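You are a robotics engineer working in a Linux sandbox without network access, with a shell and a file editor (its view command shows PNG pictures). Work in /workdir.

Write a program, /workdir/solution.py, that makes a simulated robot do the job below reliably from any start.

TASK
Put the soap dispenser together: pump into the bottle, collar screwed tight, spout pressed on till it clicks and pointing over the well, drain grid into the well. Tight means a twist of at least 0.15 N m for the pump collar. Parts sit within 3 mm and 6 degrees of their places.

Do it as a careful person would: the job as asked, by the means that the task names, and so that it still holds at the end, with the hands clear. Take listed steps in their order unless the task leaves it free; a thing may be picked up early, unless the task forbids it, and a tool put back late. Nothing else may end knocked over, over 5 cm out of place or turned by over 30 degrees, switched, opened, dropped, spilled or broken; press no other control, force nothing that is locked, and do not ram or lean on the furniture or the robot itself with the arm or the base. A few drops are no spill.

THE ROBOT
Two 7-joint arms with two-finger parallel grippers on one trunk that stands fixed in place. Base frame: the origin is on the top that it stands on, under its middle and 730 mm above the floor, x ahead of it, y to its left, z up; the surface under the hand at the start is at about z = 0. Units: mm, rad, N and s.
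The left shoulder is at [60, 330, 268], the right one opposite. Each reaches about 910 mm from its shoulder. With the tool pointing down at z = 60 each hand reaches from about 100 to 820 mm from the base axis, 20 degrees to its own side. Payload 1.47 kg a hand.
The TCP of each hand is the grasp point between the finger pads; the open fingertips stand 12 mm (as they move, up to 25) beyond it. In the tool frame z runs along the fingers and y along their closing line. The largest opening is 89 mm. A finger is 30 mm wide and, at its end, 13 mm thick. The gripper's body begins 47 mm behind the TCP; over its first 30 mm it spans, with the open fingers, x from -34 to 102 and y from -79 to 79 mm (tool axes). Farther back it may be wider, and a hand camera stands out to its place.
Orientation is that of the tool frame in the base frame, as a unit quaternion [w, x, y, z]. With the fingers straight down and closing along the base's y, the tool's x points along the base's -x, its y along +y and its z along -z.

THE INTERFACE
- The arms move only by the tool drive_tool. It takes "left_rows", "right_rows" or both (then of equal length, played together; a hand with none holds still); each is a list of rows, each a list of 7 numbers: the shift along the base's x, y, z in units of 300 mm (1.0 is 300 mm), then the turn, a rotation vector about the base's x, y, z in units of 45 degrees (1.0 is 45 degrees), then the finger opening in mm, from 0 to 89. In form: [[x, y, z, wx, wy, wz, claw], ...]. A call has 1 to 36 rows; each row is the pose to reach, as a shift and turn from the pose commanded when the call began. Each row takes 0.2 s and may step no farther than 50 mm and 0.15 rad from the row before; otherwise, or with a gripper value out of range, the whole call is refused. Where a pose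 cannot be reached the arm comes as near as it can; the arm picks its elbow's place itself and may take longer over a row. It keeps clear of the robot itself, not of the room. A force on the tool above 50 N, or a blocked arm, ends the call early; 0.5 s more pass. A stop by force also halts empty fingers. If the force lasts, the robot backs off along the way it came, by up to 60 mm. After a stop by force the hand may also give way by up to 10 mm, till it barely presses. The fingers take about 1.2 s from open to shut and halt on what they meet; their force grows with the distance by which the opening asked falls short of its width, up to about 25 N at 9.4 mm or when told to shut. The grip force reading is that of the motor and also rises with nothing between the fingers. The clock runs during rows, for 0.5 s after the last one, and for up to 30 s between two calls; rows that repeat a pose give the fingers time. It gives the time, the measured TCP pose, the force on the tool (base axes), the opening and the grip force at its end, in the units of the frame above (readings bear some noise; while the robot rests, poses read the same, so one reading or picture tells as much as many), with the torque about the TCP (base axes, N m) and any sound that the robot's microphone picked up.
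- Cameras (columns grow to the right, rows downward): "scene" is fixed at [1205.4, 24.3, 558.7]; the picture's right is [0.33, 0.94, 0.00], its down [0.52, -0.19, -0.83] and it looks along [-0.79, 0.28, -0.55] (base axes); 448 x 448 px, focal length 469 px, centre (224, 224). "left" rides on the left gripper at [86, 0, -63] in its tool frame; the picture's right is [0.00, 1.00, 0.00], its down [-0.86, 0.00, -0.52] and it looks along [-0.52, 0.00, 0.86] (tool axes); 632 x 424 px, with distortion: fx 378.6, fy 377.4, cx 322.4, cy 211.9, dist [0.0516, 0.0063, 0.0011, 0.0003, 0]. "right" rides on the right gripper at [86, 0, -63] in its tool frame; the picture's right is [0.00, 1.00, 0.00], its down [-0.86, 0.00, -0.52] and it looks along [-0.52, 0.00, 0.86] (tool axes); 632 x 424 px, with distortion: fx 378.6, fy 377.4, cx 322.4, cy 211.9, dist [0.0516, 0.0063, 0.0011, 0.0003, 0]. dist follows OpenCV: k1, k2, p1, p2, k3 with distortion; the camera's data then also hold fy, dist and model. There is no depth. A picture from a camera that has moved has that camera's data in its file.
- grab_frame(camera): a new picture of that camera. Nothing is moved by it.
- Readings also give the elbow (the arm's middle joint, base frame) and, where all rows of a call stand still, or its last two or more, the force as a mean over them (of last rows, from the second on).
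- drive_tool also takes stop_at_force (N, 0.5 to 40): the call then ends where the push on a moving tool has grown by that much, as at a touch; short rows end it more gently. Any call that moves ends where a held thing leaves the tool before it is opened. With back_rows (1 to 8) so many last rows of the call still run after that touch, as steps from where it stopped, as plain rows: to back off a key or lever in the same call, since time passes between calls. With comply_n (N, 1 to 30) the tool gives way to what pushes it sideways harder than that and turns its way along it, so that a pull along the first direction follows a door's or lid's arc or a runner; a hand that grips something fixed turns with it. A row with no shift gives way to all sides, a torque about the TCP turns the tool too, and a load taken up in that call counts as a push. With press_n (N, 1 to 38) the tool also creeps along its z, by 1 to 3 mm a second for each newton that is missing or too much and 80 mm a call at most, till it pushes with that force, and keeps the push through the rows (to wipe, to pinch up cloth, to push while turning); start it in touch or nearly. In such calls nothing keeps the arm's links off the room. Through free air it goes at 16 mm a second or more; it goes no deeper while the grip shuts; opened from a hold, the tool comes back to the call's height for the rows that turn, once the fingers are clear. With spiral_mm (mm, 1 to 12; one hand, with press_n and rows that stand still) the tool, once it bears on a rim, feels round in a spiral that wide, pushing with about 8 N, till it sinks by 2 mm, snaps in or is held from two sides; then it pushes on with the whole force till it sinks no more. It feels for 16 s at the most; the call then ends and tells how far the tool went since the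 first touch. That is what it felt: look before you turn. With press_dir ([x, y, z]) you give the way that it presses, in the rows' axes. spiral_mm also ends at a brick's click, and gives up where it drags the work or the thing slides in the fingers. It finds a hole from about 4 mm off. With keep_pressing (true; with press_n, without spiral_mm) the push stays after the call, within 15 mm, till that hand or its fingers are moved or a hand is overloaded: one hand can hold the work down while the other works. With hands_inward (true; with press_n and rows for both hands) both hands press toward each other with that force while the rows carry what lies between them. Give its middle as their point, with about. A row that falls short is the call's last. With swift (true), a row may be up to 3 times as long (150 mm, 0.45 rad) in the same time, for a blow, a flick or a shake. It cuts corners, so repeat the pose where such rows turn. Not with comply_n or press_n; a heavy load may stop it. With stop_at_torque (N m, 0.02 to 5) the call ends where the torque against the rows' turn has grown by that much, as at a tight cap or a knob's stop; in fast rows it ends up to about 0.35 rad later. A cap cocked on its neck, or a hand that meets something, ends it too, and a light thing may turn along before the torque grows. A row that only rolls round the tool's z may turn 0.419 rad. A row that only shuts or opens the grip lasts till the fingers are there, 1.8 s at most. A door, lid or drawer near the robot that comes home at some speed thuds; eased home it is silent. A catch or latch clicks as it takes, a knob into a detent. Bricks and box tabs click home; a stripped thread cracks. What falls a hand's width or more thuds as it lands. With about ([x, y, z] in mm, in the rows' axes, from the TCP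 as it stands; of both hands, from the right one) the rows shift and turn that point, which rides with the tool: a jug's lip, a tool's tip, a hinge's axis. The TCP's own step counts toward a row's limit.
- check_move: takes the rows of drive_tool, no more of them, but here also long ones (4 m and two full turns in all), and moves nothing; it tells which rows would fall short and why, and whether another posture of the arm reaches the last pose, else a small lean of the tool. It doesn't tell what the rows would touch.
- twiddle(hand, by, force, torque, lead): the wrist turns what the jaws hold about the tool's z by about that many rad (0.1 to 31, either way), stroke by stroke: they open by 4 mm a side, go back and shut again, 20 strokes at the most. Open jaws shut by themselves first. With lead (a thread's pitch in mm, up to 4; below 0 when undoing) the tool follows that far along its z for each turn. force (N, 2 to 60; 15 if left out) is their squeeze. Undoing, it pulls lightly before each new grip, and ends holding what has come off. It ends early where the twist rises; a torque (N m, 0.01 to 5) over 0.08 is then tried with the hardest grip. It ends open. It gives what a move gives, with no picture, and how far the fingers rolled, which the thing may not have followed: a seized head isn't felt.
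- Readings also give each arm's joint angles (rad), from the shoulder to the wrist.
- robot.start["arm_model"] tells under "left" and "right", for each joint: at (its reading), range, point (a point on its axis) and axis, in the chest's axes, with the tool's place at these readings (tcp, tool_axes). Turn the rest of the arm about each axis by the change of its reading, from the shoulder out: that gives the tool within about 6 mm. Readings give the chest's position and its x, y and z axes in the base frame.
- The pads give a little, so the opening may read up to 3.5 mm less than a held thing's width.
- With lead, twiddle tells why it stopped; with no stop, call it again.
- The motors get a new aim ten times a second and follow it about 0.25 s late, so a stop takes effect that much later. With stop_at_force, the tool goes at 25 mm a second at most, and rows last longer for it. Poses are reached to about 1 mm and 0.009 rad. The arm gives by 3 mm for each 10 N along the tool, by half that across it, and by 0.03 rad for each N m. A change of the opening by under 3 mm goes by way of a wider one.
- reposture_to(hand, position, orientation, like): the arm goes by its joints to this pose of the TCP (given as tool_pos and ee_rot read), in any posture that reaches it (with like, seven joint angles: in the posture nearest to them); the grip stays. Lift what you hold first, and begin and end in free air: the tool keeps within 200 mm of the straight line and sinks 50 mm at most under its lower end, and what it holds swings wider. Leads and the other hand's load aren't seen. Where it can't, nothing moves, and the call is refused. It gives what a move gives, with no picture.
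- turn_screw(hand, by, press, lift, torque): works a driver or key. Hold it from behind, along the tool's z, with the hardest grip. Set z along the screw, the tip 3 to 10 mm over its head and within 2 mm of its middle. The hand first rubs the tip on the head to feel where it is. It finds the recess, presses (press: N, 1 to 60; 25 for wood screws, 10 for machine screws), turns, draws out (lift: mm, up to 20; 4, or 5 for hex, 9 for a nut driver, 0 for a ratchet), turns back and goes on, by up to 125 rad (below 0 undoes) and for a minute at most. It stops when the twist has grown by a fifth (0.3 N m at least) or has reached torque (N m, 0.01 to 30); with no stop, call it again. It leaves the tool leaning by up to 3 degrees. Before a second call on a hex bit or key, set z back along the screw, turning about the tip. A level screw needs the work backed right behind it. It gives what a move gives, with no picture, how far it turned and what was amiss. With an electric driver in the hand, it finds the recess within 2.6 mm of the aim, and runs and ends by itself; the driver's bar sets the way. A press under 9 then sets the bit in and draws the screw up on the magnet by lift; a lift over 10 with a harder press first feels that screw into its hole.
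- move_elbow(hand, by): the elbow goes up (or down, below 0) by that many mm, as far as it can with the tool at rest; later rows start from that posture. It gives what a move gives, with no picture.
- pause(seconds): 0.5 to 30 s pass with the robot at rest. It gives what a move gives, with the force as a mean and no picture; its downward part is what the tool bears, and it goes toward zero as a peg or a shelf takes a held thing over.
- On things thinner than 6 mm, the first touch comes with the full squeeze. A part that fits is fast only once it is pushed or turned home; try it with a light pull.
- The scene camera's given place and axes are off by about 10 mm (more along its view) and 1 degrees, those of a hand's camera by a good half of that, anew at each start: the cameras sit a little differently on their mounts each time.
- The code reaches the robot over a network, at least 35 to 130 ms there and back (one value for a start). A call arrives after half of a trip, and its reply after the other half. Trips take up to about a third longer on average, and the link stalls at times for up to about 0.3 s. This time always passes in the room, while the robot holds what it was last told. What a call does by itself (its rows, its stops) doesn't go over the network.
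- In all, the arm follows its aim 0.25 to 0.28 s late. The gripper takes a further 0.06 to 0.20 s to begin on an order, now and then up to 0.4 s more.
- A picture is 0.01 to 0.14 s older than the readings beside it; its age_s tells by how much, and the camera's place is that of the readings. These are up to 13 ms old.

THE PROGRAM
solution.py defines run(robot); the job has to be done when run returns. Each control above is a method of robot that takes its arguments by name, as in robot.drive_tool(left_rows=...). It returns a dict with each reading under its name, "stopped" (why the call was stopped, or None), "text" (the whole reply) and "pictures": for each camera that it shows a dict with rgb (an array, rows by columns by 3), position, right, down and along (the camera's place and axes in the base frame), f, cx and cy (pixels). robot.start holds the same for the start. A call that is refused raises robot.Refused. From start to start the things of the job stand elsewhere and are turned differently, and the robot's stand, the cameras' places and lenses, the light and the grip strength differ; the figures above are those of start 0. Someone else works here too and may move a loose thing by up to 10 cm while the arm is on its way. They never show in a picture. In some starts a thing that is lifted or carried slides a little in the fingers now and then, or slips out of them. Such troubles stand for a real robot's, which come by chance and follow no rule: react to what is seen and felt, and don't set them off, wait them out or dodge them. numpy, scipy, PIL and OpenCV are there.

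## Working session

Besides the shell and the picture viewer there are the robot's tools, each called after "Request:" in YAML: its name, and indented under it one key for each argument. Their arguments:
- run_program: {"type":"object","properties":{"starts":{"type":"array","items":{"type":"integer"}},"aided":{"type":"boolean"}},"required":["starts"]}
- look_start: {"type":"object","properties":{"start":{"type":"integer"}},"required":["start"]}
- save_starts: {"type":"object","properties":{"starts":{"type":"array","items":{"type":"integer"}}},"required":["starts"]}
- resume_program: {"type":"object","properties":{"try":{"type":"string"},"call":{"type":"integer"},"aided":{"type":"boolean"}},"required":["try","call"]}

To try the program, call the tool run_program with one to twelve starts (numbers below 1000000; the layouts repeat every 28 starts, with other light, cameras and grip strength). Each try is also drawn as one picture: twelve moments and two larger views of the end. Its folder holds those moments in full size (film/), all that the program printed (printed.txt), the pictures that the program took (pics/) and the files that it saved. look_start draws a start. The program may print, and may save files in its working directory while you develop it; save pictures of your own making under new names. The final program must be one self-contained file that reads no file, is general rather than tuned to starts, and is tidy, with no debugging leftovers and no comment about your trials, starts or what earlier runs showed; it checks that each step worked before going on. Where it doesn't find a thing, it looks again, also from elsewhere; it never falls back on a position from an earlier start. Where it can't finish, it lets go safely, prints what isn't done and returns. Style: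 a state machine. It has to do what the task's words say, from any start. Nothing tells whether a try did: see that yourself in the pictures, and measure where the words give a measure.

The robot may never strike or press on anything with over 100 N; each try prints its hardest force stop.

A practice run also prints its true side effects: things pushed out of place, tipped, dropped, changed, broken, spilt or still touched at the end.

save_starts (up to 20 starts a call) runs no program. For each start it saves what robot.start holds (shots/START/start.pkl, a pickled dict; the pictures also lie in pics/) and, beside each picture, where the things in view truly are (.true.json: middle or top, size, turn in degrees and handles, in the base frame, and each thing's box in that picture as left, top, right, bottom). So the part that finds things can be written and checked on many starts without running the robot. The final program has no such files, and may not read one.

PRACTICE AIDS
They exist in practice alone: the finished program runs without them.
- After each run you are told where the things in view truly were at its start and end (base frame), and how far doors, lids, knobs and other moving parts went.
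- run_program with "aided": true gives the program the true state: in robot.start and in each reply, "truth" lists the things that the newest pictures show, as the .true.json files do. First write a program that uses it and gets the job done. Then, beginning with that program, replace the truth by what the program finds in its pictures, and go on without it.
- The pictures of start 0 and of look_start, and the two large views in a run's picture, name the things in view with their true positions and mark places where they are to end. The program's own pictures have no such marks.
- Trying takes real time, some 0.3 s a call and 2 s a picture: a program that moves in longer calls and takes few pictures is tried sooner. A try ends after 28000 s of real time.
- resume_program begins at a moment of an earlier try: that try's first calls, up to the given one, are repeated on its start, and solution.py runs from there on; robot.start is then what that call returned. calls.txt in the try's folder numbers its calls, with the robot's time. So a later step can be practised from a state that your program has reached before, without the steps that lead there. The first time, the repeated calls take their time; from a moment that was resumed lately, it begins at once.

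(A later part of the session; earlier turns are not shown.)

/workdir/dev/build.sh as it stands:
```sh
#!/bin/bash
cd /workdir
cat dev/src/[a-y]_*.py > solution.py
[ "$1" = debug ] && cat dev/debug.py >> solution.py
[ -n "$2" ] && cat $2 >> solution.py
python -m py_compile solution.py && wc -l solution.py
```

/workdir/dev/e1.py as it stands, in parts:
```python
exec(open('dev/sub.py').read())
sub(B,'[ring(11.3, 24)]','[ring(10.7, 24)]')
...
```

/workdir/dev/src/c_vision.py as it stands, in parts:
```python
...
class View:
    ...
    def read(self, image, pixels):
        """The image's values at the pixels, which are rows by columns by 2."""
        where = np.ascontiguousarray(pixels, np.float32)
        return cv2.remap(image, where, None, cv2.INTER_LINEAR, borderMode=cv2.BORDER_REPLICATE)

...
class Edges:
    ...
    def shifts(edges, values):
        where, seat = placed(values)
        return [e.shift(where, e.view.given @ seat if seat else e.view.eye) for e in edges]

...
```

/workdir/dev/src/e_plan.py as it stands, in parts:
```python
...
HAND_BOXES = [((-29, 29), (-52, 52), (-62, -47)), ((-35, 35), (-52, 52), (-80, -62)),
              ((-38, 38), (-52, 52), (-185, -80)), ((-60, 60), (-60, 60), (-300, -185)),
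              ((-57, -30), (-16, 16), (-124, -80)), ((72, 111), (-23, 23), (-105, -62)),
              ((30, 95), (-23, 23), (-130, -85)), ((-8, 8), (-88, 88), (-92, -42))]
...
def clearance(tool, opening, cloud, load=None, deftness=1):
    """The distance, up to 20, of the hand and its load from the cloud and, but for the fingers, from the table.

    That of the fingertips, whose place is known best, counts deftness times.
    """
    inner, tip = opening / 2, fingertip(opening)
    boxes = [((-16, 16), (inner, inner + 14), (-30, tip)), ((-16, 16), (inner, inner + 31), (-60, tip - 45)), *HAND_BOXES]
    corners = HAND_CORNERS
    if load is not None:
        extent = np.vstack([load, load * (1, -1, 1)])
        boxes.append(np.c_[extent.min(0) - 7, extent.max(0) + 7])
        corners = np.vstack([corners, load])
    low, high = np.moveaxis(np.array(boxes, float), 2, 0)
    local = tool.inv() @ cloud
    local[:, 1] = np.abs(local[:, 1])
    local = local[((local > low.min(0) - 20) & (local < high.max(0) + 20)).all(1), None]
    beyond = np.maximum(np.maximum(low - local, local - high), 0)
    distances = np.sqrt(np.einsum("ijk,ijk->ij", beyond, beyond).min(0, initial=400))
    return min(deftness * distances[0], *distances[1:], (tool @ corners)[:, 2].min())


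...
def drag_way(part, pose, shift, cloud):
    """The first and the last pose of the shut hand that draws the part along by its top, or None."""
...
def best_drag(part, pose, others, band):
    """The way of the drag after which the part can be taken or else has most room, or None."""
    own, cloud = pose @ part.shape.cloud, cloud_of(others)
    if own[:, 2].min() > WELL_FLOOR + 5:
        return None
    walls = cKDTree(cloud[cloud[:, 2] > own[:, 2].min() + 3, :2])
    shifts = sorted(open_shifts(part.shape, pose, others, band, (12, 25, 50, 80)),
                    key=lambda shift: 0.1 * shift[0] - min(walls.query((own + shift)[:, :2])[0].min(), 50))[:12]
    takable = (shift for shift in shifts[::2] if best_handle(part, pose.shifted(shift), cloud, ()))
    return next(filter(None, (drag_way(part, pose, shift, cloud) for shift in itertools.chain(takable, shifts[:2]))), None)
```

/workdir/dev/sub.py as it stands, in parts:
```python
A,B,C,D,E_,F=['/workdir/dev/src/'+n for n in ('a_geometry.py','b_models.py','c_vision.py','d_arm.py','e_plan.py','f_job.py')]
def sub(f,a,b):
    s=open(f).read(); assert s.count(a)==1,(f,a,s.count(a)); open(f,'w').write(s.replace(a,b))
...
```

```bash
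cd /workdir; sed -n 290,540p dev/src/f_job.py; cat dev/debug.py
```

```text
        arm, current = self.arm, self.part.shape if self.todo else None
        elsewhere = {PUMP, *self.fitted, *self.dropped, current if self.grip else None}
        scores = {shape: SURE for shape in (DISPENSER, HOLDER, GRID, COLLAR, SPOUT) if shape not in elsewhere}
        measured = None if DISPENSER in self.missing else self.dispenser
        self.missing = set(scores)
        for number, overview in enumerate(OVERVIEWS):
            if number and max(abs(arm.joints[0]), abs(arm.joints[2])) > 1.0:
                arm.reposture(arm.aim)
            view = self.look_from(overview)
            self.bare |= bare_cells(view)
            for shape in scores:
                others = [thing for thing in self.blockers(shape) if thing[0] not in self.missing]
                starts = [self.loose[shape]] if shape in self.loose else []
                starts += candidates(view, shape, Pose(), view.aim, SPAN, others)
                score, pose = best_fit([view], shape, starts, ON_TABLE, others, share=0.5)
                if score > scores[shape]:
                    scores[shape], self.loose[shape] = score, pose
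                    self.missing.discard(shape)
                if shape is HOLDER and shape in self.loose and current is PUMP and not (self.grip or self.fitted):
                    self.loose[PUMP] = self.loose[HOLDER] @ IN_HOLDER
            if number and not self.missing & {DISPENSER, HOLDER, current}:
                break
        if DISPENSER in self.missing or HOLDER not in self.loose:
            raise Setback("the dispenser or the holder was not found")
        for shape in self.missing - {HOLDER}:
            self.loose.pop(shape, None)
        if measured and np.linalg.norm(measured.step_to(self.dispenser)) < 7:
            self.loose[DISPENSER] = measured
        elif current not in self.fitted:
            self.look_at_dispenser()
        if self.grip:
            return self.errand
        if not self.todo:
            return self.tidy
        if current in self.fitted:
            return self.inspect
        return self.search if current in self.dropped or current in self.missing else self.pick

    def search(self):
        """Finds the next part where it has fallen or was laid down, in whatever way it lies."""
        part, tried, score, pose = self.part, [], 0.0, None
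        self.loose.pop(part.shape, None)
        well = self.dispenser @ (WELL_X, 0, 15)
        near = well if self.last_seen is None else np.r_[self.last_seen[:2], 15]
        first, second = sorted(OVERVIEWS[:2], key=lambda tool: abs(tool.p[1] - near[1]))
        rounds = [(first, part.rests), (second, part.rests), (second, part.leanings), (first, part.leanings),
                  *((overview, part.rests) for overview in OVERVIEWS[2:])]
        for number, (overview, rests) in enumerate(rounds):
            for lead in self.leads(self.look_from(overview), rests) + [near, well] * (number == 1):
                if score < LIKELY and all(np.linalg.norm(lead - other) > 30 for other in tried):
                    tried.append(lead)
                    score, pose = best_of([(score, pose), self.identify(self.look_round(lead), lead)])
            if score > (LIKELY if number < 3 else SEEN + 0.03):
                self.loose[part.shape] = pose
                return self.pick
        self.setbacks = min(self.setbacks + MOST_SETBACKS // 2, MOST_SETBACKS)
        raise Setback("the %s was not found" % part.name)

    # ------------------------------------------------------------ states: fitting a part

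    def pick(self):
        """Takes the part for fitting it or, where it lies badly for that, for laying it down better."""
        arm, part, shape = self.arm, self.part, self.part.shape
        pose, cloud = self.loose[shape], cloud_of(self.others(shape))
        tool, self.width = best_grasp(part, pose, self.dispenser, cloud, self.failed), part.width
        self.errand = self.carry if tool else self.lay_down
        if not tool:
            tool, self.width = best_handle(part, pose, cloud, self.failed) or (None, 0)
        if not tool:
            self.failed = []
            return self.make_room
        self.failed.append(tool)
        self.take(shape, tool)
        self.failed.pop()
        self.grip = arm.tool.inv() @ self.loose.pop(shape)
        if self.errand == self.carry:
            self.grip = squared(part, self.grip)
        arm.clicked &= shape is not SPOUT
        at_its_place = np.linalg.norm((self.dispenser @ part.seat.p - pose.p)[:2]) < 30
        self.way_back = way_in(part, arm.aim, self.dispenser)[1:] if at_its_place else way_up(part, arm.aim)
        self.setbacks_in_hand = 0
        return self.errand

    def carry(self):
        """Brings the held part over its place."""
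        part = self.part
        cost, seat = best_seat(part, self.grip, self.dispenser, cloud_of(self.others()))
        if cost == np.inf:
            return self.lay_down
        self.seat = self.dispenser.inv() @ seat
        self.travel(way_in(part, seat @ self.grip.inv(), self.dispenser)[-1])
        return self.align

    def align(self):
        """Looks at the held part and its place, and lines them up."""
        arm, part = self.arm, self.part
        for _ in range(6):
            view = arm.look()
            self.measure_grip(view)
            if len(Edges(view, DISPENSER, self.dispenser, self.blockers(DISPENSER), 3).points) > 175:
                self.refresh([view], DISPENSER)
            way = way_in(part, self.dispenser @ self.seat @ self.grip.inv(), self.dispenser)
            miss = arm.tool.step_to(way[1])
            shift, swing = np.linalg.norm(miss[:3]), np.linalg.norm(miss[3:])
            if shift < 4 and swing < 2:
                self.way_back = way[1:]
                return self.insert
            if strain(way, part.width, cloud_of(self.others())) == np.inf:
                break
            self.way_back = way[2:]
            arm.move(way[2] if swing > 5 else way[1], step=4, stop_at_force=4)
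        raise Setback("the %s could not be lined up" % part.name)

    def insert(self):
        """Lowers the part into its place, giving way to what pushes it aside; the spout is pressed till it clicks."""
        arm, part = self.arm, self.part
        goal = self.dispenser @ self.seat @ self.grip.inv()
        arm.approach(goal.shifted((part.snug + 4) * UP), step=3)
        for attempt in range(6):
            force = 3.5 + (1.5 * attempt if part.shape is SPOUT else 0)
            touched = arm.sink(max(arm.tool.p[2] - goal.p[2], 0) + 7, force, step=1.2)
            short = arm.tool.p[2] - goal.p[2]
            if arm.clicked if part.shape is SPOUT else touched and short < (0.28 + 0.08 * attempt) * part.snug:
                return self.release
            if not touched or short < -5:
                break
            arm.go(arm.aim.shifted(0.25 * np.clip(arm.force, -4, 4) * (1, 1, 0)), hold=1)
        self.missing.add(DISPENSER)
        raise Setback("the %s did not go home" % part.name)

    def release(self):
        arm, part = self.arm, self.part
        self.fitted[part.shape] = self.dispenser.inv() @ arm.tool @ self.grip
        self.let_go()
        self.way_back = way_in(part, arm.aim, self.dispenser)[1:]
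        return self.inspect

    def inspect(self):
        """Checks the part on the dispenser, and chooses what it still needs."""
        views = self.look_at_dispenser()
        if self.part.shape is GRID:
            self.todo.insert(0, PARTS[-2])
            if self.sits_right(views, self.part):
                self.todo.pop(0)
        part, shape = self.part, self.part.shape
        if not self.sits_right(views, part):
            self.note("the %s does not sit right" % part.name)
            self.loose[shape] = self.dispenser @ self.fitted.pop(shape)
            self.lose(shape, self.loose[shape].p)
            return self.pick if self.setbacks < MOST_SETBACKS else self.tidy
        if shape is COLLAR and not (self.tight and self.fitted[shape].p[2] < COLLAR_DOWN + 2.5):
            return self.screw if self.screwings < 4 else self.tidy
        self.todo.pop(0)
        return self.survey if self.todo else self.tidy

    def screw(self):
        """Runs the collar down its thread, then tightens it in a short stroke."""
        arm, part = self.arm, self.part
        height = min(self.fitted[COLLAR].p[2], part.seat.p[2])

        def grasp():
            collar = Pose(self.dispenser @ (NECK_X, 0, height))
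            return collar @ part.hold(aimed(azimuth(collar.p)))

        arm.opening = 54
        self.travel(grasp().shifted(55 * UP))
        self.refresh([arm.look()], DISPENSER)
        self.way_back = [arm.aim]
        arm.approach(grasp())
        start, torque = arm.tool.p[2], max(0.25 - 0.04 * self.screwings, 0.17)
        turns = max(height - COLLAR_DOWN, 0) / PITCH + 0.6
        self.screwings += 1
        self.tight = any(arm.twiddle(turns / 2, 0.07) for _ in range(2)) and arm.twiddle(0.08, torque)
        self.fitted[COLLAR] = Pose((NECK_X, 0, max(height + arm.tool.p[2] - start, COLLAR_DOWN)))
        return self.inspect

    # ------------------------------------------------------------ states: troubles and the end

    def recover(self):
        """Gets clear, and goes on with the held part or from a new look at everything."""
        arm = self.arm
        if self.grip:
            self.setbacks_in_hand += 1
            arm.set_fingers(0)
            if arm.gap < 2:
                print("The %s has slipped out of the fingers." % self.part.name)
                self.lose(self.part.shape, arm.tool.p)
                self.let_go()
        self.back_off()
        spent = self.setbacks >= MOST_SETBACKS
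        if self.grip and (spent or self.setbacks_in_hand > 3):
            self.errand = self.lay_down
        if self.grip and DISPENSER not in self.missing:
            return self.errand
        arm.go(within_reach(Pose((*arm.aim.p[:2], max(arm.aim.p[2], 260)), arm.aim.R)), step=15, stop_at_force=10)
        if spent:
            return self.lay_down if self.grip else self.tidy
        if DISPENSER not in self.loose:
            return self.calibrate
        self.missing.add(DISPENSER)
        return self.survey

    def lay_down(self):
        """Sets the held part on a free place of the table, righted as far as the hand can lean."""
        arm, part = self.arm, self.part
        self.errand = self.lay_down
        tool = best_release(part, self.grip, self.width, self.spots(), cloud_of(self.others()), arm.tool.p)
        self.travel(within_reach(tool.shifted(50 * UP)))
        self.way_back = [arm.aim]
        if not arm.go(tool.shifted(8 * UP), step=5, hold=0, stop_at_force=3):
            arm.sink(20, force=3)
        self.lose(part.shape, arm.tool.p)
        self.let_go()
        self.way_back = [within_reach(arm.aim @ Pose((0, 0, -35)))]
        self.note("the %s was laid down to be taken anew" % part.name)
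        return self.recover

    def make_room(self):
        """Gets at a part that the hand has no room to take: moves the holder away, or else the part."""
        part, pose, holder = self.part, self.loose[self.part.shape], self.loose[HOLDER]
        band = (self.dispenser.p[0], self.spots()[:, 0].max())
        others = [thing for thing in self.others(part.shape) if thing[0] is not HOLDER]
        place = best_holder_place(part, pose, holder, others, band)
        if place:
            self.holder_home = self.holder_home or holder
            self.move_holder(place)
        else:
            self.drag(best_drag(part, pose, self.others(part.shape), band))
        self.note("room had to be made for taking the " + part.name)
        return self.recover

    def tidy(self):
        """Puts the holder back where it stood."""
        if not self.holder_home or np.linalg.norm(self.holder_home.p - self.loose[HOLDER].p) < 15:
            return self.finish
        self.setbacks += 1
        self.move_holder(self.holder_home)
        return self.survey if self.setbacks < MOST_SETBACKS else self.finish

    def finish(self):
        self.travel(OVERVIEWS[0])
        return None


def run(robot):
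    Job(robot).run()


# ==== practice only: logging ====
import pickle as _pk, time as _tm, traceback as _tb
np.set_printoptions(precision=2, suppress=True, linewidth=220)
_L = open('log.txt', 'w', buffering=1); _S = dict(n=0, truth={}, state='', job=None)
_TN = {'soap dispenser': DISPENSER, 'pump holder': HOLDER, 'pump collar': COLLAR, 'pump spout': SPOUT, 'drain grid': GRID, 'soap pump': PUMP}
_NM = {v: k for k, v in _TN.items()}
def _log(*a): print(*a, file=_L)
def _ps(p): return '%s yaw %.1f tilt %.1f' % (p.p, p.yaw, p.tilt) if p else None
def _tr(shape):
    t = _S['truth'].get(_NM[shape])
    if not t: return ''
    c = np.array(t['centre'][:2], float)
    if shape is SPOUT and t['tilt'] < 20: c -= 22.5 * turn('z', t['yaw'])[:2, 0]
    return ' TRUE %s z%s yaw %s tilt %s' % (c, t['foot_top_z'], t['yaw'], t['tilt'])
class _Robot:
    def __init__(s, r): s._r = r; s.start = r.start; s.Refused = r.Refused; s.k = 0
    def __getattr__(s, name):
        f = getattr(s._r, name)
        def call(**kw):
            s.k += 1; rep = f(**kw)
            if name == 'grab_frame':
                _S['truth'] = {**(_S['truth'] if _S['state'] in ('survey', 'search', 'inspect') else {}), **{t['name']: t for t in rep.get('truth') or []}}; _S['n'] += 1; j = _S['job']
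                d = dict(rep['pictures'][kw['camera']]); d['rep'] = {k: v for k, v in j.arm.reply.items() if k not in ('pictures', 'arm_model')}; d['truth'] = rep.get('truth')
                pk = lambda p: p and (p.p, p.R)
                d['job'] = dict(mount=pk(j.arm.mount), grip=pk(j.grip), loose={_NM[k]: pk(v) for k, v in j.loose.items()}, fitted={_NM[k]: pk(v) for k, v in j.fitted.items()}, part=j.todo and j.part.name, state=_S['state'])
                _S['n'] == 1 and _log(list(rep)); nm = 'v%02d_%s_%s' % (_S['n'], j.part.name if j.todo else 'end', _S['state']); _pk.dump(d, open(nm + '.pkl', 'wb')); _log('  #%d look' % s.k, nm)
            elif 'left_tool_pos' in rep:
                t = tool_pose(rep, 'left'); ex = [l for l in rep['text'].split('\n') if l and not l.startswith(('left_', 'right_', 'chest', 'time', 'stopped', 'left joints allow', 'right joints allow'))]
                _log('  #%d %s%s t%.0f' % (s.k, name[:5], len(kw.get('left_rows', [])) or '', rep['time']), t.p, 'h%.1f l%.1f' % (heading_of(t.R), np.degrees(np.arcsin(t.R[2, 0]))), 'F', rep.get('left_mean force', rep['left_contact_force']), 'Tz', rep['left_ft_torque'][2], 'gap', rep['left_finger_gap'], rep['left_gripper_force'], 'J', np.round(rep['left_joint angles'], 1), (rep['stopped'] or '')[:70], ex or '')
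            return rep
        return call
def _wrap(name, after):
    f = getattr(Job, name)
    def g(self, *a, **k):
        r = f(self, *a, **k); after(self, r, *a); return r
    setattr(Job, name, g)
_bf = best_fit
def best_fit(views, shape, *a, **k):
    r = _bf(views, shape, *a, **k)
    if _S['state'] in ('survey', 'calibrate'): _S.setdefault('det', []).append('%s %.2f' % (shape.name[:4], r[0]))
    elif _S['state'] != 'search' or len(views) > 1: _log('    fit', shape.name, 'credit %.2f' % r[0], _ps(r[1]), _tr(shape))
    return r
_fh = fit_in_hand
def fit_in_hand(view, shape, known, others):
    r = _fh(view, shape, known, others); _log('    held', shape.name, 'credit %.2f change %.1f' % (r[0], np.linalg.norm(known.step_to(r[1]))), _ps(r[1]), _tr(shape)); return r
_wrap('sits_right', lambda j, r, v, part: _log('    fitted', part.name, r, j.fitted[part.shape].p - part.seat.p, _ps(j.fitted[part.shape])))
_wrap('note', lambda j, r, t: _log('!! SETBACK', t))
_wrap('measure_grip', lambda j, r, v: _log('    grip', j.grip.p, 'axis', j.grip.R[:, 2] * 57.3))
_ap = Arm.approach
def _approach(self, goal, **k):
    _ap(self, goal, **k); _log('    approach miss', self.tool.step_to(goal))
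Arm.approach = _approach
_wrap('calibrate', lambda j, r: _log('    mount', _S.pop('det'), Pose().step_to(j.arm.mount), _ps(j.dispenser), _tr(DISPENSER)))
_wrap('survey', lambda j, r: [_log('    scores', _S.pop('det'), len(j.spots()))] + [_log('    found', s.name, _ps(p), _tr(s)) for s, p in j.loose.items()])
def _state(name):
    f = getattr(Job, name)
    def g(self):
        _S['state'] = name; _log('==', name, self.part.name if self.todo else '', 'real %.0f' % (_tm.time() - _S['t0']))
        return f(self)
    setattr(Job, name, g)
import inspect as _in
for _n, _f in list(vars(Job).items()):
    if callable(_f) and _n in 'tidy align search lay_down make_room put_back retake tap prepare calibrate survey pick carry insert press release inspect screw tighten advance recover finish set_down review point regrasp unscrew give_up'.split(): _state(_n)
def run(robot):
    _S['t0'] = _tm.time(); _S['job'] = j = Job(_Robot(robot))
    try: j.run()
    except Exception: _log(_tb.format_exc()); print(_tb.format_exc()[-600:])
    _log('end real %.0f' % (_tm.time() - _S['t0']))
```

```bash
cd /workdir; cp -r dev/src dev/old/src6; cat dev/sub.py; python - <<'EOF'
exec(open('dev/sub.py').read())
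sub(E_, '''    boxes = [((-16, 16), (inner, inner + 14), (-30, tip)), ((-16, 16), (inner, inner + 31), (-60, tip - 45)), *HAND_BOXES]
''', '''    boxes = [((-16, 16), (inner, inner + 14), (-30, tip)), ((-16, 16), (inner, inner + 31), (-60, tip - 45)),
             *HAND_BOXES]
''')
sub(E_, '''    return next(filter(None, (drag_way(part, pose, shift, cloud) for shift in itertools.chain(takable, shifts[:2]))), None)''',
'''    ways = (drag_way(part, pose, shift, cloud) for shift in itertools.chain(takable, shifts[:2]))
    return next(filter(None, ways), None)''')
EOF
for f in dev/src/*.py; do echo "$f: head [$(head -c 3 $f | od -c | head -1)] tail [$(tail -c 4 $f | od -c | head -1)]"; done; cat dev/x4.py; python -m pyflakes dev/src/a_geometry.py 2>&1 | head -3
```

```text
A,B,C,D,E_,F=['/workdir/dev/src/'+n for n in ('a_geometry.py','b_models.py','c_vision.py','d_arm.py','e_plan.py','f_job.py')]
def sub(f,a,b):
    s=open(f).read(); assert s.count(a)==1,(f,a,s.count(a)); open(f,'w').write(s.replace(a,b))
def cut(f,a,z,b):
    s=open(f).read(); i=s.index(a); j=s.index(z,i); open(f,'w').write(s[:i]+b+s[j:])
dev/src/a_geometry.py: head [0000000   "   "   "] tail [0000000   ]   )  \n  \n]
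dev/src/b_models.py: head [0000000  \n   #    ] tail [0000000   e   s  \n  \n]
dev/src/c_vision.py: head [0000000  \n   #    ] tail [0000000   )   ]  \n  \n]
dev/src/d_arm.py: head [0000000  \n   #    ] tail [0000000   t   )  \n  \n]
dev/src/e_plan.py: head [0000000  \n  \n   #] tail [0000000   n   e   )  \n]
dev/src/f_job.py: head [0000000  \n  \n   #] tail [0000000   n   (   )  \n]
MOST_SETBACKS = 24
_carry = Job.carry; _dropped = set()
def _drop_carry(self):
    part, arm = self.part, self.arm
    if part.name in _dropped: return _carry(self)
    _dropped.add(part.name); rng = np.random.default_rng(int(abs(arm.tool.p[0]) * 1000))
    cost, seat = best_seat(part, self.grip, self.dispenser, cloud_of(self.others()))
    if cost == np.inf: return _carry(self)
    self.back_off(); goal = way_in(part, seat @ self.grip.inv(), self.dispenser)[-1]; share = rng.uniform(0, 0.95)
    p = between(arm.aim, goal, share); p.p[2] = max(arm.aim.p[2], goal.p[2]) if share > 0.15 else p.p[2]
    self.travel(within_reach(p)); _log('FORCED DROP share %.2f' % share, arm.tool.p)
    arm.set_fingers(self.width + 20)
    raise Setback('forced drop')
Job.carry = _drop_carry
python3.13: No module named pyflakes
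```

```bash
cd /workdir; python - <<'EOF'
f='dev/src/d_arm.py'; s=open(f).read().rstrip('\n')+'\n'; open(f,'w').write(s)
EOF
dev/build.sh; awk 'length>120' solution.py | wc -l; grep -n -B3 -A1 '^# -----' solution.py | head -60; dev/build.sh debug
```

```text
1653 solution.py
0
16-UP = np.array([0.0, 0.0, 1.0])
17-
18-
19:# ---------------------------------------------------------------------------- geometry
20-
--
143-        return np.vstack([points[(height > -6) & (height < 1)], self.corners[::3]])
144-
145-
146:# ---------------------------------------------------------------------------- the things
147-
--
207-PUMP, COLLAR, SPOUT, GRID = pump_shape(), collar_shape(), spout_shape(), grid_shape()
208-
209-
210:# ---------------------------------------------------------------------------- the hand
211-
--
234-    return boxes
235-
236-
237:# ---------------------------------------------------------------------------- pictures
238-
--
602-    return CELLS[room > min(65, 0.9 * room.max())]
603-
604-
605:# ---------------------------------------------------------------------------- the arm
606-
--
757-        return View(picture, self.tool, self.gap, self.mount)
758-
759-
760:# ---------------------------------------------------------------------------- planning
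761-
--
1118-    return next(filter(None, ways), None)
1119-
1120-
1121:# ---------------------------------------------------------------------------- the job
1122-
1723 solution.py
```

Request:
run_program:
  starts: [40,41,42,43,44,45,46,47,48,49,50,51]
  aided: false

```text
start 40: the program ran to its end; ended at 480 s after 140 calls; force stops 0; side effects: none; picture: runs/028_start40/film.png
truly, at the start (base frame, mm): soap dispenser middle [591.0, 316.0, 53.0], turned 83.0 degrees; soap pump middle [620.0, 68.0, 73.0], turned 123.0 degrees; drain grid middle [605.0, 516.0, 17.0], turned 83.0 degrees; pump collar middle [707.0, -23.0, 9.0], turned 67.0 degrees; pump spout middle [759.0, 165.0, 12.0], turned 103.0 degrees; measuring jug middle [200.0, -20.0, 73.0], turned -120.0 degrees; tea towel middle [452.0, -20.0, 3.0]; egg middle [418.0, 267.0, 26.0], turned 77.0 degrees; egg middle [418.0, 317.0, 26.0], turned 77.0 degrees; side plate middle [420.0, 300.0, 10.0], turned 90.0 degrees; mug middle [170.0, 220.0, 48.0], turned -130.0 degrees; spray bottle middle [470.0, -360.0, 135.0], turned -150.0 degrees; pump holder middle [620.0, 68.0, 48.0], turned 123.0 degrees; kitchen scale middle [240.0, -280.0, 9.0], turned -90.0 degrees
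truly, at the end (base frame, mm): soap dispenser middle [595.0, 317.0, 53.0], turned 78.0 degrees; soap pump middle [583.0, 260.0, 81.0], turned 132.0 degrees; drain grid middle [603.0, 354.0, 25.0], turned 78.0 degrees; pump collar middle [583.0, 260.0, 102.0], turned 77.0 degrees; pump spout middle [588.0, 282.0, 150.0], turned 78.0 degrees; egg middle [418.0, 317.0, 26.0], turned 77.0 degrees; spray bottle middle [470.0, -360.0, 135.0], turned -150.0 degrees; egg middle [418.0, 267.0, 26.0], turned 77.0 degrees; side plate middle [420.0, 300.0, 10.0], turned 90.0 degrees; pump holder middle [620.0, 68.0, 48.0], turned 123.0 degrees

start 41: the program ran to its end; ended at 423 s after 133 calls; force stops 0; side effects: none; picture: runs/028_start41/film.png
truly, at the start (base frame, mm): soap dispenser middle [598.0, 264.0, 53.0], turned 99.0 degrees; soap pump middle [621.0, 59.0, 73.0], turned 59.0 degrees; drain grid middle [730.0, 389.0, 17.0], turned 98.0 degrees; pump collar middle [622.0, -44.0, 9.0], turned 79.0 degrees; pump spout middle [724.0, 267.0, 12.0], turned 112.0 degrees; egg middle [418.0, 317.0, 26.0], turned 77.0 degrees; egg middle [418.0, 267.0, 26.0], turned 77.0 degrees; side plate middle [420.0, 300.0, 10.0], turned 90.0 degrees; tea towel middle [452.0, -20.0, 3.0]; pump holder middle [621.0, 59.0, 48.0], turned 59.0 degrees; measuring jug middle [200.0, -20.0, 73.0], turned -120.0 degrees; mug middle [170.0, 220.0, 48.0], turned -130.0 degrees; spray bottle middle [470.0, -360.0, 135.0], turned -150.0 degrees
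truly, at the end (base frame, mm): soap dispenser middle [601.0, 265.0, 53.0], turned 94.0 degrees; soap pump middle [605.0, 207.0, 81.0], turned 79.0 degrees; drain grid middle [598.0, 303.0, 25.0], turned 94.0 degrees; pump collar middle [605.0, 207.0, 102.0], turned 115.0 degrees; pump spout middle [604.0, 229.0, 150.0], turned 94.0 degrees; egg middle [418.0, 317.0, 26.0], turned 77.0 degrees; spray bottle middle [470.0, -360.0, 135.0], turned -150.0 degrees; egg middle [418.0, 267.0, 26.0], turned 77.0 degrees; side plate middle [420.0, 300.0, 10.0], turned 90.0 degrees; pump holder middle [621.0, 59.0, 48.0], turned 59.0 degrees

start 42: the program ran to its end; ended at 850 s after 239 calls; force stops 0; side effects: none; picture: runs/028_start42/film.png
truly, at the start (base frame, mm): soap dispenser middle [616.0, 282.0, 53.0], turned 85.0 degrees; soap pump middle [652.0, 81.0, 73.0], turned 79.0 degrees; drain grid middle [683.0, 506.0, 17.0], turned 116.0 degrees; pump collar middle [755.0, 67.0, 9.0], turned 93.0 degrees; pump spout middle [711.0, 184.0, 12.0], turned 106.0 degrees; egg middle [418.0, 317.0, 26.0], turned 77.0 degrees; egg middle [418.0, 267.0, 26.0], turned 77.0 degrees; side plate middle [420.0, 300.0, 10.0], turned 90.0 degrees; tea towel middle [452.0, -20.0, 3.0]; mug middle [170.0, 220.0, 48.0], turned -130.0 degrees; pump holder middle [652.0, 81.0, 48.0], turned 79.0 degrees; spray bottle middle [470.0, -360.0, 135.0], turned -150.0 degrees; measuring jug middle [200.0, -20.0, 73.0], turned -120.0 degrees
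truly, at the end (base frame, mm): soap dispenser middle [616.0, 282.0, 53.0], turned 82.0 degrees; soap pump middle [607.0, 225.0, 81.0], turned 82.0 degrees; drain grid middle [622.0, 321.0, 25.0], turned 82.0 degrees; pump collar middle [608.0, 225.0, 102.0], turned 87.0 degrees; pump spout middle [610.0, 247.0, 150.0], turned 83.0 degrees; egg middle [418.0, 317.0, 26.0], turned 77.0 degrees; pump holder middle [652.0, 80.0, 48.0], turned 79.0 degrees; spray bottle middle [470.0, -360.0, 135.0], turned -150.0 degrees; egg middle [418.0, 267.0, 26.0], turned 77.0 degrees; side plate middle [420.0, 300.0, 10.0], turned 90.0 degrees
truly, parts that move: spray bottle trigger turns from 0 (shut) to 20 (open) degrees: -0 at the start, -0 to -0 on the way, -0 at the end
Setback: the arm was stopped: the held thing left the tool
The collar has slipped out of the fingers.
Setback: the collar was laid down to be taken anew
Setback: the collar was laid down to be taken anew

start 43: the program ran to its end; ended at 465 s after 146 calls; force stops 0; side effects: none; picture: runs/028_start43/film.png
truly, at the start (base frame, mm): soap dispenser middle [615.0, 282.0, 53.0], turned 93.0 degrees; soap pump middle [706.0, 85.0, 73.0], turned 112.0 degrees; drain grid middle [661.0, 479.0, 17.0], turned 110.0 degrees; pump collar middle [613.0, -17.0, 9.0], turned 67.0 degrees; pump spout middle [617.0, 114.0, 12.0], turned 81.0 degrees; egg middle [418.0, 317.0, 26.0], turned 77.0 degrees; egg middle [418.0, 267.0, 26.0], turned 77.0 degrees; side plate middle [420.0, 300.0, 10.0], turned 90.0 degrees; tea towel middle [452.0, -20.0, 3.0]; measuring jug middle [200.0, -20.0, 73.0], turned -120.0 degrees; mug middle [170.0, 220.0, 48.0], turned -130.0 degrees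; pump holder middle [706.0, 85.0, 48.0], turned 112.0 degrees; spray bottle middle [470.0, -360.0, 135.0], turned -150.0 degrees
truly, at the end (base frame, mm): soap dispenser middle [617.0, 282.0, 53.0], turned 92.0 degrees; soap pump middle [618.0, 224.0, 81.0], turned 121.0 degrees; drain grid middle [615.0, 321.0, 25.0], turned 92.0 degrees; pump collar middle [619.0, 224.0, 102.0], turned 78.0 degrees; pump spout middle [617.0, 246.0, 150.0], turned 92.0 degrees; egg middle [418.0, 317.0, 26.0], turned 77.0 degrees; pump holder middle [706.0, 85.0, 48.0], turned 112.0 degrees; egg middle [418.0, 267.0, 26.0], turned 77.0 degrees; spray bottle middle [470.0, -360.0, 135.0], turned -150.0 degrees; side plate middle [420.0, 300.0, 10.0], turned 90.0 degrees
Setback: the grid is not where it was

start 44: the program ran to its end; ended at 557 s after 146 calls; force stops 0; side effects: none; picture: runs/028_start44/film.png
truly, at the start (base frame, mm): soap dispenser middle [595.0, 275.0, 53.0], turned 82.0 degrees; soap pump middle [686.0, 88.0, 73.0], turned 112.0 degrees; drain grid middle [602.0, 470.0, 17.0], turned 90.0 degrees; pump collar middle [683.0, -2.0, 9.0], turned 110.0 degrees; pump spout middle [748.0, 195.0, 12.0], turned 88.0 degrees; tea towel middle [452.0, -20.0, 3.0]; egg middle [418.0, 317.0, 26.0], turned 77.0 degrees; spray bottle middle [470.0, -360.0, 135.0], turned -150.0 degrees; measuring jug middle [200.0, -20.0, 73.0], turned -120.0 degrees; egg middle [418.0, 267.0, 26.0], turned 77.0 degrees; side plate middle [420.0, 300.0, 10.0], turned 90.0 degrees; pump holder middle [686.0, 88.0, 48.0], turned 112.0 degrees; kitchen scale middle [240.0, -280.0, 9.0], turned -90.0 degrees
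truly, at the end (base frame, mm): soap dispenser middle [593.0, 274.0, 53.0], turned 81.0 degrees; soap pump middle [584.0, 217.0, 81.0], turned 121.0 degrees; drain grid middle [599.0, 310.0, 25.0], turned 81.0 degrees; pump collar middle [584.0, 217.0, 102.0], turned -163.0 degrees; pump spout middle [587.0, 239.0, 150.0], turned 82.0 degrees; egg middle [418.0, 317.0, 26.0], turned 77.0 degrees; pump holder middle [686.0, 88.0, 48.0], turned 112.0 degrees; spray bottle middle [470.0, -360.0, 135.0], turned -150.0 degrees; egg middle [418.0, 267.0, 26.0], turned 77.0 degrees; side plate middle [420.0, 300.0, 10.0], turned 90.0 degrees

start 45: the program ran to its end; ended at 499 s after 138 calls; force stops 0; side effects: none; picture: runs/028_start45/film.png
truly, at the start (base frame, mm): soap dispenser middle [592.0, 353.0, 53.0], turned 89.0 degrees; soap pump middle [635.0, 173.0, 73.0], turned 78.0 degrees; drain grid middle [717.0, 375.0, 17.0], turned 110.0 degrees; pump collar middle [590.0, 80.0, 9.0], turned 91.0 degrees; pump spout middle [753.0, 185.0, 12.0], turned 85.0 degrees; tea towel middle [452.0, -20.0, 3.0]; egg middle [418.0, 317.0, 26.0], turned 77.0 degrees; egg middle [418.0, 267.0, 26.0], turned 77.0 degrees; side plate middle [420.0, 300.0, 10.0], turned 90.0 degrees; pump holder middle [635.0, 173.0, 48.0], turned 78.0 degrees; mug middle [170.0, 220.0, 48.0], turned -130.0 degrees
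truly, at the end (base frame, mm): soap dispenser middle [590.0, 353.0, 53.0], turned 89.0 degrees; soap pump middle [589.0, 295.0, 81.0], turned 88.0 degrees; drain grid middle [589.0, 389.0, 25.0], turned 89.0 degrees; pump collar middle [588.0, 295.0, 102.0], turned 144.0 degrees; pump spout middle [589.0, 317.0, 150.0], turned 89.0 degrees; pump holder middle [635.0, 173.0, 48.0], turned 78.0 degrees; egg middle [418.0, 317.0, 26.0], turned 77.0 degrees; spray bottle middle [470.0, -360.0, 135.0], turned -150.0 degrees; egg middle [418.0, 267.0, 26.0], turned 77.0 degrees; side plate middle [420.0, 300.0, 10.0], turned 90.0 degrees

start 46: the program ran to its end; ended at 520 s after 155 calls; force stops 0; side effects: none; picture: runs/028_start46/film.png
truly, at the start (base frame, mm): soap dispenser middle [590.0, 351.0, 53.0], turned 85.0 degrees; soap pump middle [650.0, 126.0, 73.0], turned 93.0 degrees; drain grid middle [710.0, 429.0, 17.0], turned 79.0 degrees; pump collar middle [706.0, -35.0, 9.0], turned 67.0 degrees; pump spout middle [686.0, 248.0, 12.0], turned 76.0 degrees; tea towel middle [452.0, -20.0, 3.0]; egg middle [418.0, 317.0, 26.0], turned 77.0 degrees; egg middle [418.0, 267.0, 26.0], turned 77.0 degrees; side plate middle [420.0, 300.0, 10.0], turned 90.0 degrees; pump holder middle [650.0, 126.0, 48.0], turned 93.0 degrees; measuring jug middle [200.0, -20.0, 73.0], turned -120.0 degrees; spray bottle trigger middle [502.0, -341.0, 225.0], turned to -0.0 degrees (shut 0.0, open 20.0); spray bottle middle [470.0, -360.0, 135.0], turned -150.0 degrees; mug middle [170.0, 220.0, 48.0], turned -130.0 degrees; kitchen scale middle [240.0, -280.0, 9.0], turned -90.0 degrees
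truly, at the end (base frame, mm): soap dispenser middle [591.0, 352.0, 53.0], turned 83.0 degrees; soap pump middle [584.0, 294.0, 81.0], turned 101.0 degrees; drain grid middle [595.0, 390.0, 25.0], turned 83.0 degrees; pump collar middle [584.0, 294.0, 102.0], turned 62.0 degrees; pump spout middle [587.0, 316.0, 150.0], turned 83.0 degrees; spray bottle trigger middle [502.0, -341.0, 225.0], turned to -0.0 degrees (shut 0.0, open 20.0); pump holder middle [650.0, 126.0, 48.0], turned 93.0 degrees; egg middle [418.0, 317.0, 26.0], turned 77.0 degrees; spray bottle middle [470.0, -360.0, 135.0], turned -150.0 degrees; egg middle [418.0, 267.0, 26.0], turned 77.0 degrees; side plate middle [420.0, 300.0, 10.0], turned 90.0 degrees
truly, parts that move: spray bottle trigger turns from 0 (shut) to 20 (open) degrees: -0 at the start, -0 to -0 on the way, -0 at the end
Setback: the collar is not where it was

start 47: the program ran to its end; ended at 469 s after 147 calls; force stops 0; side effects: none; picture: runs/028_start47/film.png
truly, at the start (base frame, mm): soap dispenser middle [603.0, 281.0, 53.0], turned 85.0 degrees; soap pump middle [715.0, 93.0, 73.0], turned 81.0 degrees; drain grid middle [664.0, 503.0, 17.0], turned 108.0 degrees; pump collar middle [668.0, -11.0, 9.0], turned 58.0 degrees; pump spout middle [709.0, 184.0, 12.0], turned 92.0 degrees; tea towel middle [452.0, -20.0, 3.0]; egg middle [418.0, 317.0, 26.0], turned 77.0 degrees; measuring jug middle [200.0, -20.0, 73.0], turned -120.0 degrees; spray bottle middle [470.0, -360.0, 135.0], turned -150.0 degrees; egg middle [418.0, 267.0, 26.0], turned 77.0 degrees; side plate middle [420.0, 300.0, 10.0], turned 90.0 degrees; pump holder middle [715.0, 93.0, 48.0], turned 81.0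 degrees; kitchen scale middle [240.0, -280.0, 9.0], turned -90.0 degrees; mug middle [170.0, 220.0, 48.0], turned -130.0 degrees
truly, at the end (base frame, mm): soap dispenser middle [610.0, 281.0, 53.0], turned 78.0 degrees; soap pump middle [597.0, 225.0, 81.0], turned 78.0 degrees; drain grid middle [617.0, 317.0, 25.0], turned 78.0 degrees; pump collar middle [598.0, 224.0, 102.0], turned 83.0 degrees; pump spout middle [602.0, 247.0, 150.0], turned 78.0 degrees; pump holder middle [715.0, 93.0, 48.0], turned 81.0 degrees; egg middle [418.0, 317.0, 26.0], turned 77.0 degrees; spray bottle middle [470.0, -360.0, 135.0], turned -150.0 degrees; egg middle [418.0, 267.0, 26.0], turned 77.0 degrees; side plate middle [420.0, 300.0, 10.0], turned 90.0 degrees
Setback: the dispenser is not where it was

start 48: the program ran to its end; ended at 426 s after 134 calls; force stops 0; side effects: none; picture: runs/028_start48/film.png
truly, at the start (base frame, mm): soap dispenser middle [617.0, 356.0, 53.0], turned 89.0 degrees; soap pump middle [660.0, 90.0, 73.0], turned 101.0 degrees; drain grid middle [741.0, 404.0, 17.0], turned 94.0 degrees; pump collar middle [590.0, -18.0, 9.0], turned 88.0 degrees; pump spout middle [704.0, 246.0, 12.0], turned 86.0 degrees; egg middle [418.0, 317.0, 26.0], turned 77.0 degrees; egg middle [418.0, 267.0, 26.0], turned 77.0 degrees; side plate middle [420.0, 300.0, 10.0], turned 90.0 degrees; measuring jug middle [200.0, -20.0, 73.0], turned -120.0 degrees; tea towel middle [452.0, -20.0, 3.0]; spray bottle middle [470.0, -360.0, 135.0], turned -150.0 degrees; mug middle [170.0, 220.0, 48.0], turned -130.0 degrees; kitchen scale middle [240.0, -280.0, 9.0], turned -90.0 degrees; pump holder middle [660.0, 90.0, 48.0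], turned 101.0 degrees
truly, at the end (base frame, mm): soap dispenser middle [617.0, 356.0, 53.0], turned 88.0 degrees; soap pump middle [615.0, 298.0, 81.0], turned 118.0 degrees; drain grid middle [619.0, 394.0, 25.0], turned 87.0 degrees; pump collar middle [615.0, 298.0, 102.0], turned 121.0 degrees; pump spout middle [616.0, 320.0, 150.0], turned 88.0 degrees; pump holder middle [660.0, 90.0, 48.0], turned 101.0 degrees; egg middle [418.0, 317.0, 26.0], turned 77.0 degrees; egg middle [418.0, 267.0, 26.0], turned 77.0 degrees; spray bottle middle [470.0, -360.0, 135.0], turned -150.0 degrees; side plate middle [420.0, 300.0, 10.0], turned 90.0 degrees

start 49: the program ran to its end; ended at 545 s after 166 calls; force stops 0; side effects: none; picture: runs/028_start49/film.png
truly, at the start (base frame, mm): soap dispenser middle [597.0, 344.0, 53.0], turned 94.0 degrees; soap pump middle [670.0, 135.0, 73.0], turned 94.0 degrees; drain grid middle [724.0, 364.0, 17.0], turned 69.0 degrees; pump collar middle [749.0, 109.0, 9.0], turned 54.0 degrees; pump spout middle [748.0, 238.0, 12.0], turned 78.0 degrees; measuring jug middle [200.0, -20.0, 73.0], turned -120.0 degrees; tea towel middle [452.0, -20.0, 3.0]; egg middle [418.0, 317.0, 26.0], turned 77.0 degrees; egg middle [418.0, 267.0, 26.0], turned 77.0 degrees; side plate middle [420.0, 300.0, 10.0], turned 90.0 degrees; mug middle [170.0, 220.0, 48.0], turned -130.0 degrees; spray bottle middle [470.0, -360.0, 135.0], turned -150.0 degrees; kitchen scale middle [240.0, -280.0, 9.0], turned -90.0 degrees; pump holder middle [670.0, 135.0, 48.0], turned 94.0 degrees
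truly, at the end (base frame, mm): soap dispenser middle [596.0, 343.0, 53.0], turned 94.0 degrees; soap pump middle [600.0, 285.0, 81.0], turned 112.0 degrees; drain grid middle [594.0, 381.0, 25.0], turned 94.0 degrees; pump collar middle [600.0, 285.0, 102.0], turned 37.0 degrees; pump spout middle [598.0, 308.0, 150.0], turned 95.0 degrees; pump holder middle [670.0, 135.0, 48.0], turned 94.0 degrees; egg middle [418.0, 317.0, 26.0], turned 77.0 degrees; spray bottle middle [470.0, -360.0, 135.0], turned -150.0 degrees; egg middle [418.0, 267.0, 26.0], turned 77.0 degrees; side plate middle [420.0, 300.0, 10.0], turned 90.0 degrees
Setback: the spout is not where it was

start 50: the program ran to its end; ended at 461 s after 140 calls; force stops 0; side effects: none; picture: runs/028_start50/film.png
truly, at the start (base frame, mm): soap dispenser middle [601.0, 320.0, 53.0], turned 91.0 degrees; soap pump middle [609.0, 101.0, 73.0], turned 88.0 degrees; drain grid middle [646.0, 507.0, 17.0], turned 91.0 degrees; pump collar middle [762.0, 74.0, 9.0], turned 76.0 degrees; pump spout middle [717.0, 324.0, 12.0], turned 62.0 degrees; tea towel middle [452.0, -20.0, 3.0]; pump holder middle [609.0, 101.0, 48.0], turned 88.0 degrees; egg middle [418.0, 317.0, 26.0], turned 77.0 degrees; side plate middle [420.0, 300.0, 10.0], turned 90.0 degrees; egg middle [418.0, 267.0, 26.0], turned 77.0 degrees; measuring jug middle [200.0, -20.0, 73.0], turned -120.0 degrees; kitchen scale middle [240.0, -280.0, 9.0], turned -90.0 degrees; mug middle [170.0, 220.0, 48.0], turned -130.0 degrees
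truly, at the end (base frame, mm): soap dispenser middle [602.0, 319.0, 53.0], turned 90.0 degrees; soap pump middle [601.0, 261.0, 81.0], turned 104.0 degrees; drain grid middle [602.0, 358.0, 25.0], turned 90.0 degrees; pump collar middle [601.0, 261.0, 102.0], turned 77.0 degrees; pump spout middle [601.0, 284.0, 150.0], turned 90.0 degrees; pump holder middle [609.0, 101.0, 48.0], turned 88.0 degrees; egg middle [418.0, 317.0, 26.0], turned 77.0 degrees; egg middle [418.0, 267.0, 26.0], turned 77.0 degrees; spray bottle middle [470.0, -360.0, 135.0], turned -150.0 degrees; side plate middle [420.0, 300.0, 10.0], turned 90.0 degrees

start 51: the program ran to its end; ended at 461 s after 136 calls; force stops 0; side effects: none; picture: runs/028_start51/film.png
truly, at the start (base frame, mm): soap dispenser middle [595.0, 330.0, 53.0], turned 95.0 degrees; soap pump middle [658.0, 100.0, 73.0], turned 75.0 degrees; drain grid middle [715.0, 357.0, 17.0], turned 86.0 degrees; pump collar middle [623.0, -12.0, 9.0], turned 84.0 degrees; pump spout middle [719.0, 227.0, 12.0], turned 83.0 degrees; egg middle [418.0, 317.0, 26.0], turned 77.0 degrees; egg middle [418.0, 267.0, 26.0], turned 77.0 degrees; side plate middle [420.0, 300.0, 10.0], turned 90.0 degrees; tea towel middle [452.0, -20.0, 3.0]; pump holder middle [658.0, 100.0, 48.0], turned 75.0 degrees; spray bottle middle [470.0, -360.0, 135.0], turned -150.0 degrees; mug middle [170.0, 220.0, 48.0], turned -130.0 degrees
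truly, at the end (base frame, mm): soap dispenser middle [596.0, 330.0, 53.0], turned 93.0 degrees; soap pump middle [598.0, 272.0, 81.0], turned 78.0 degrees; drain grid middle [595.0, 368.0, 25.0], turned 92.0 degrees; pump collar middle [598.0, 272.0, 102.0], turned 120.0 degrees; pump spout middle [597.0, 295.0, 150.0], turned 93.0 degrees; pump holder middle [658.0, 100.0, 48.0], turned 75.0 degrees; egg middle [418.0, 317.0, 26.0], turned 77.0 degrees; egg middle [418.0, 267.0, 26.0], turned 77.0 degrees; spray bottle middle [470.0, -360.0, 135.0], turned -150.0 degrees; side plate middle [420.0, 300.0, 10.0], turned 90.0 degrees
```

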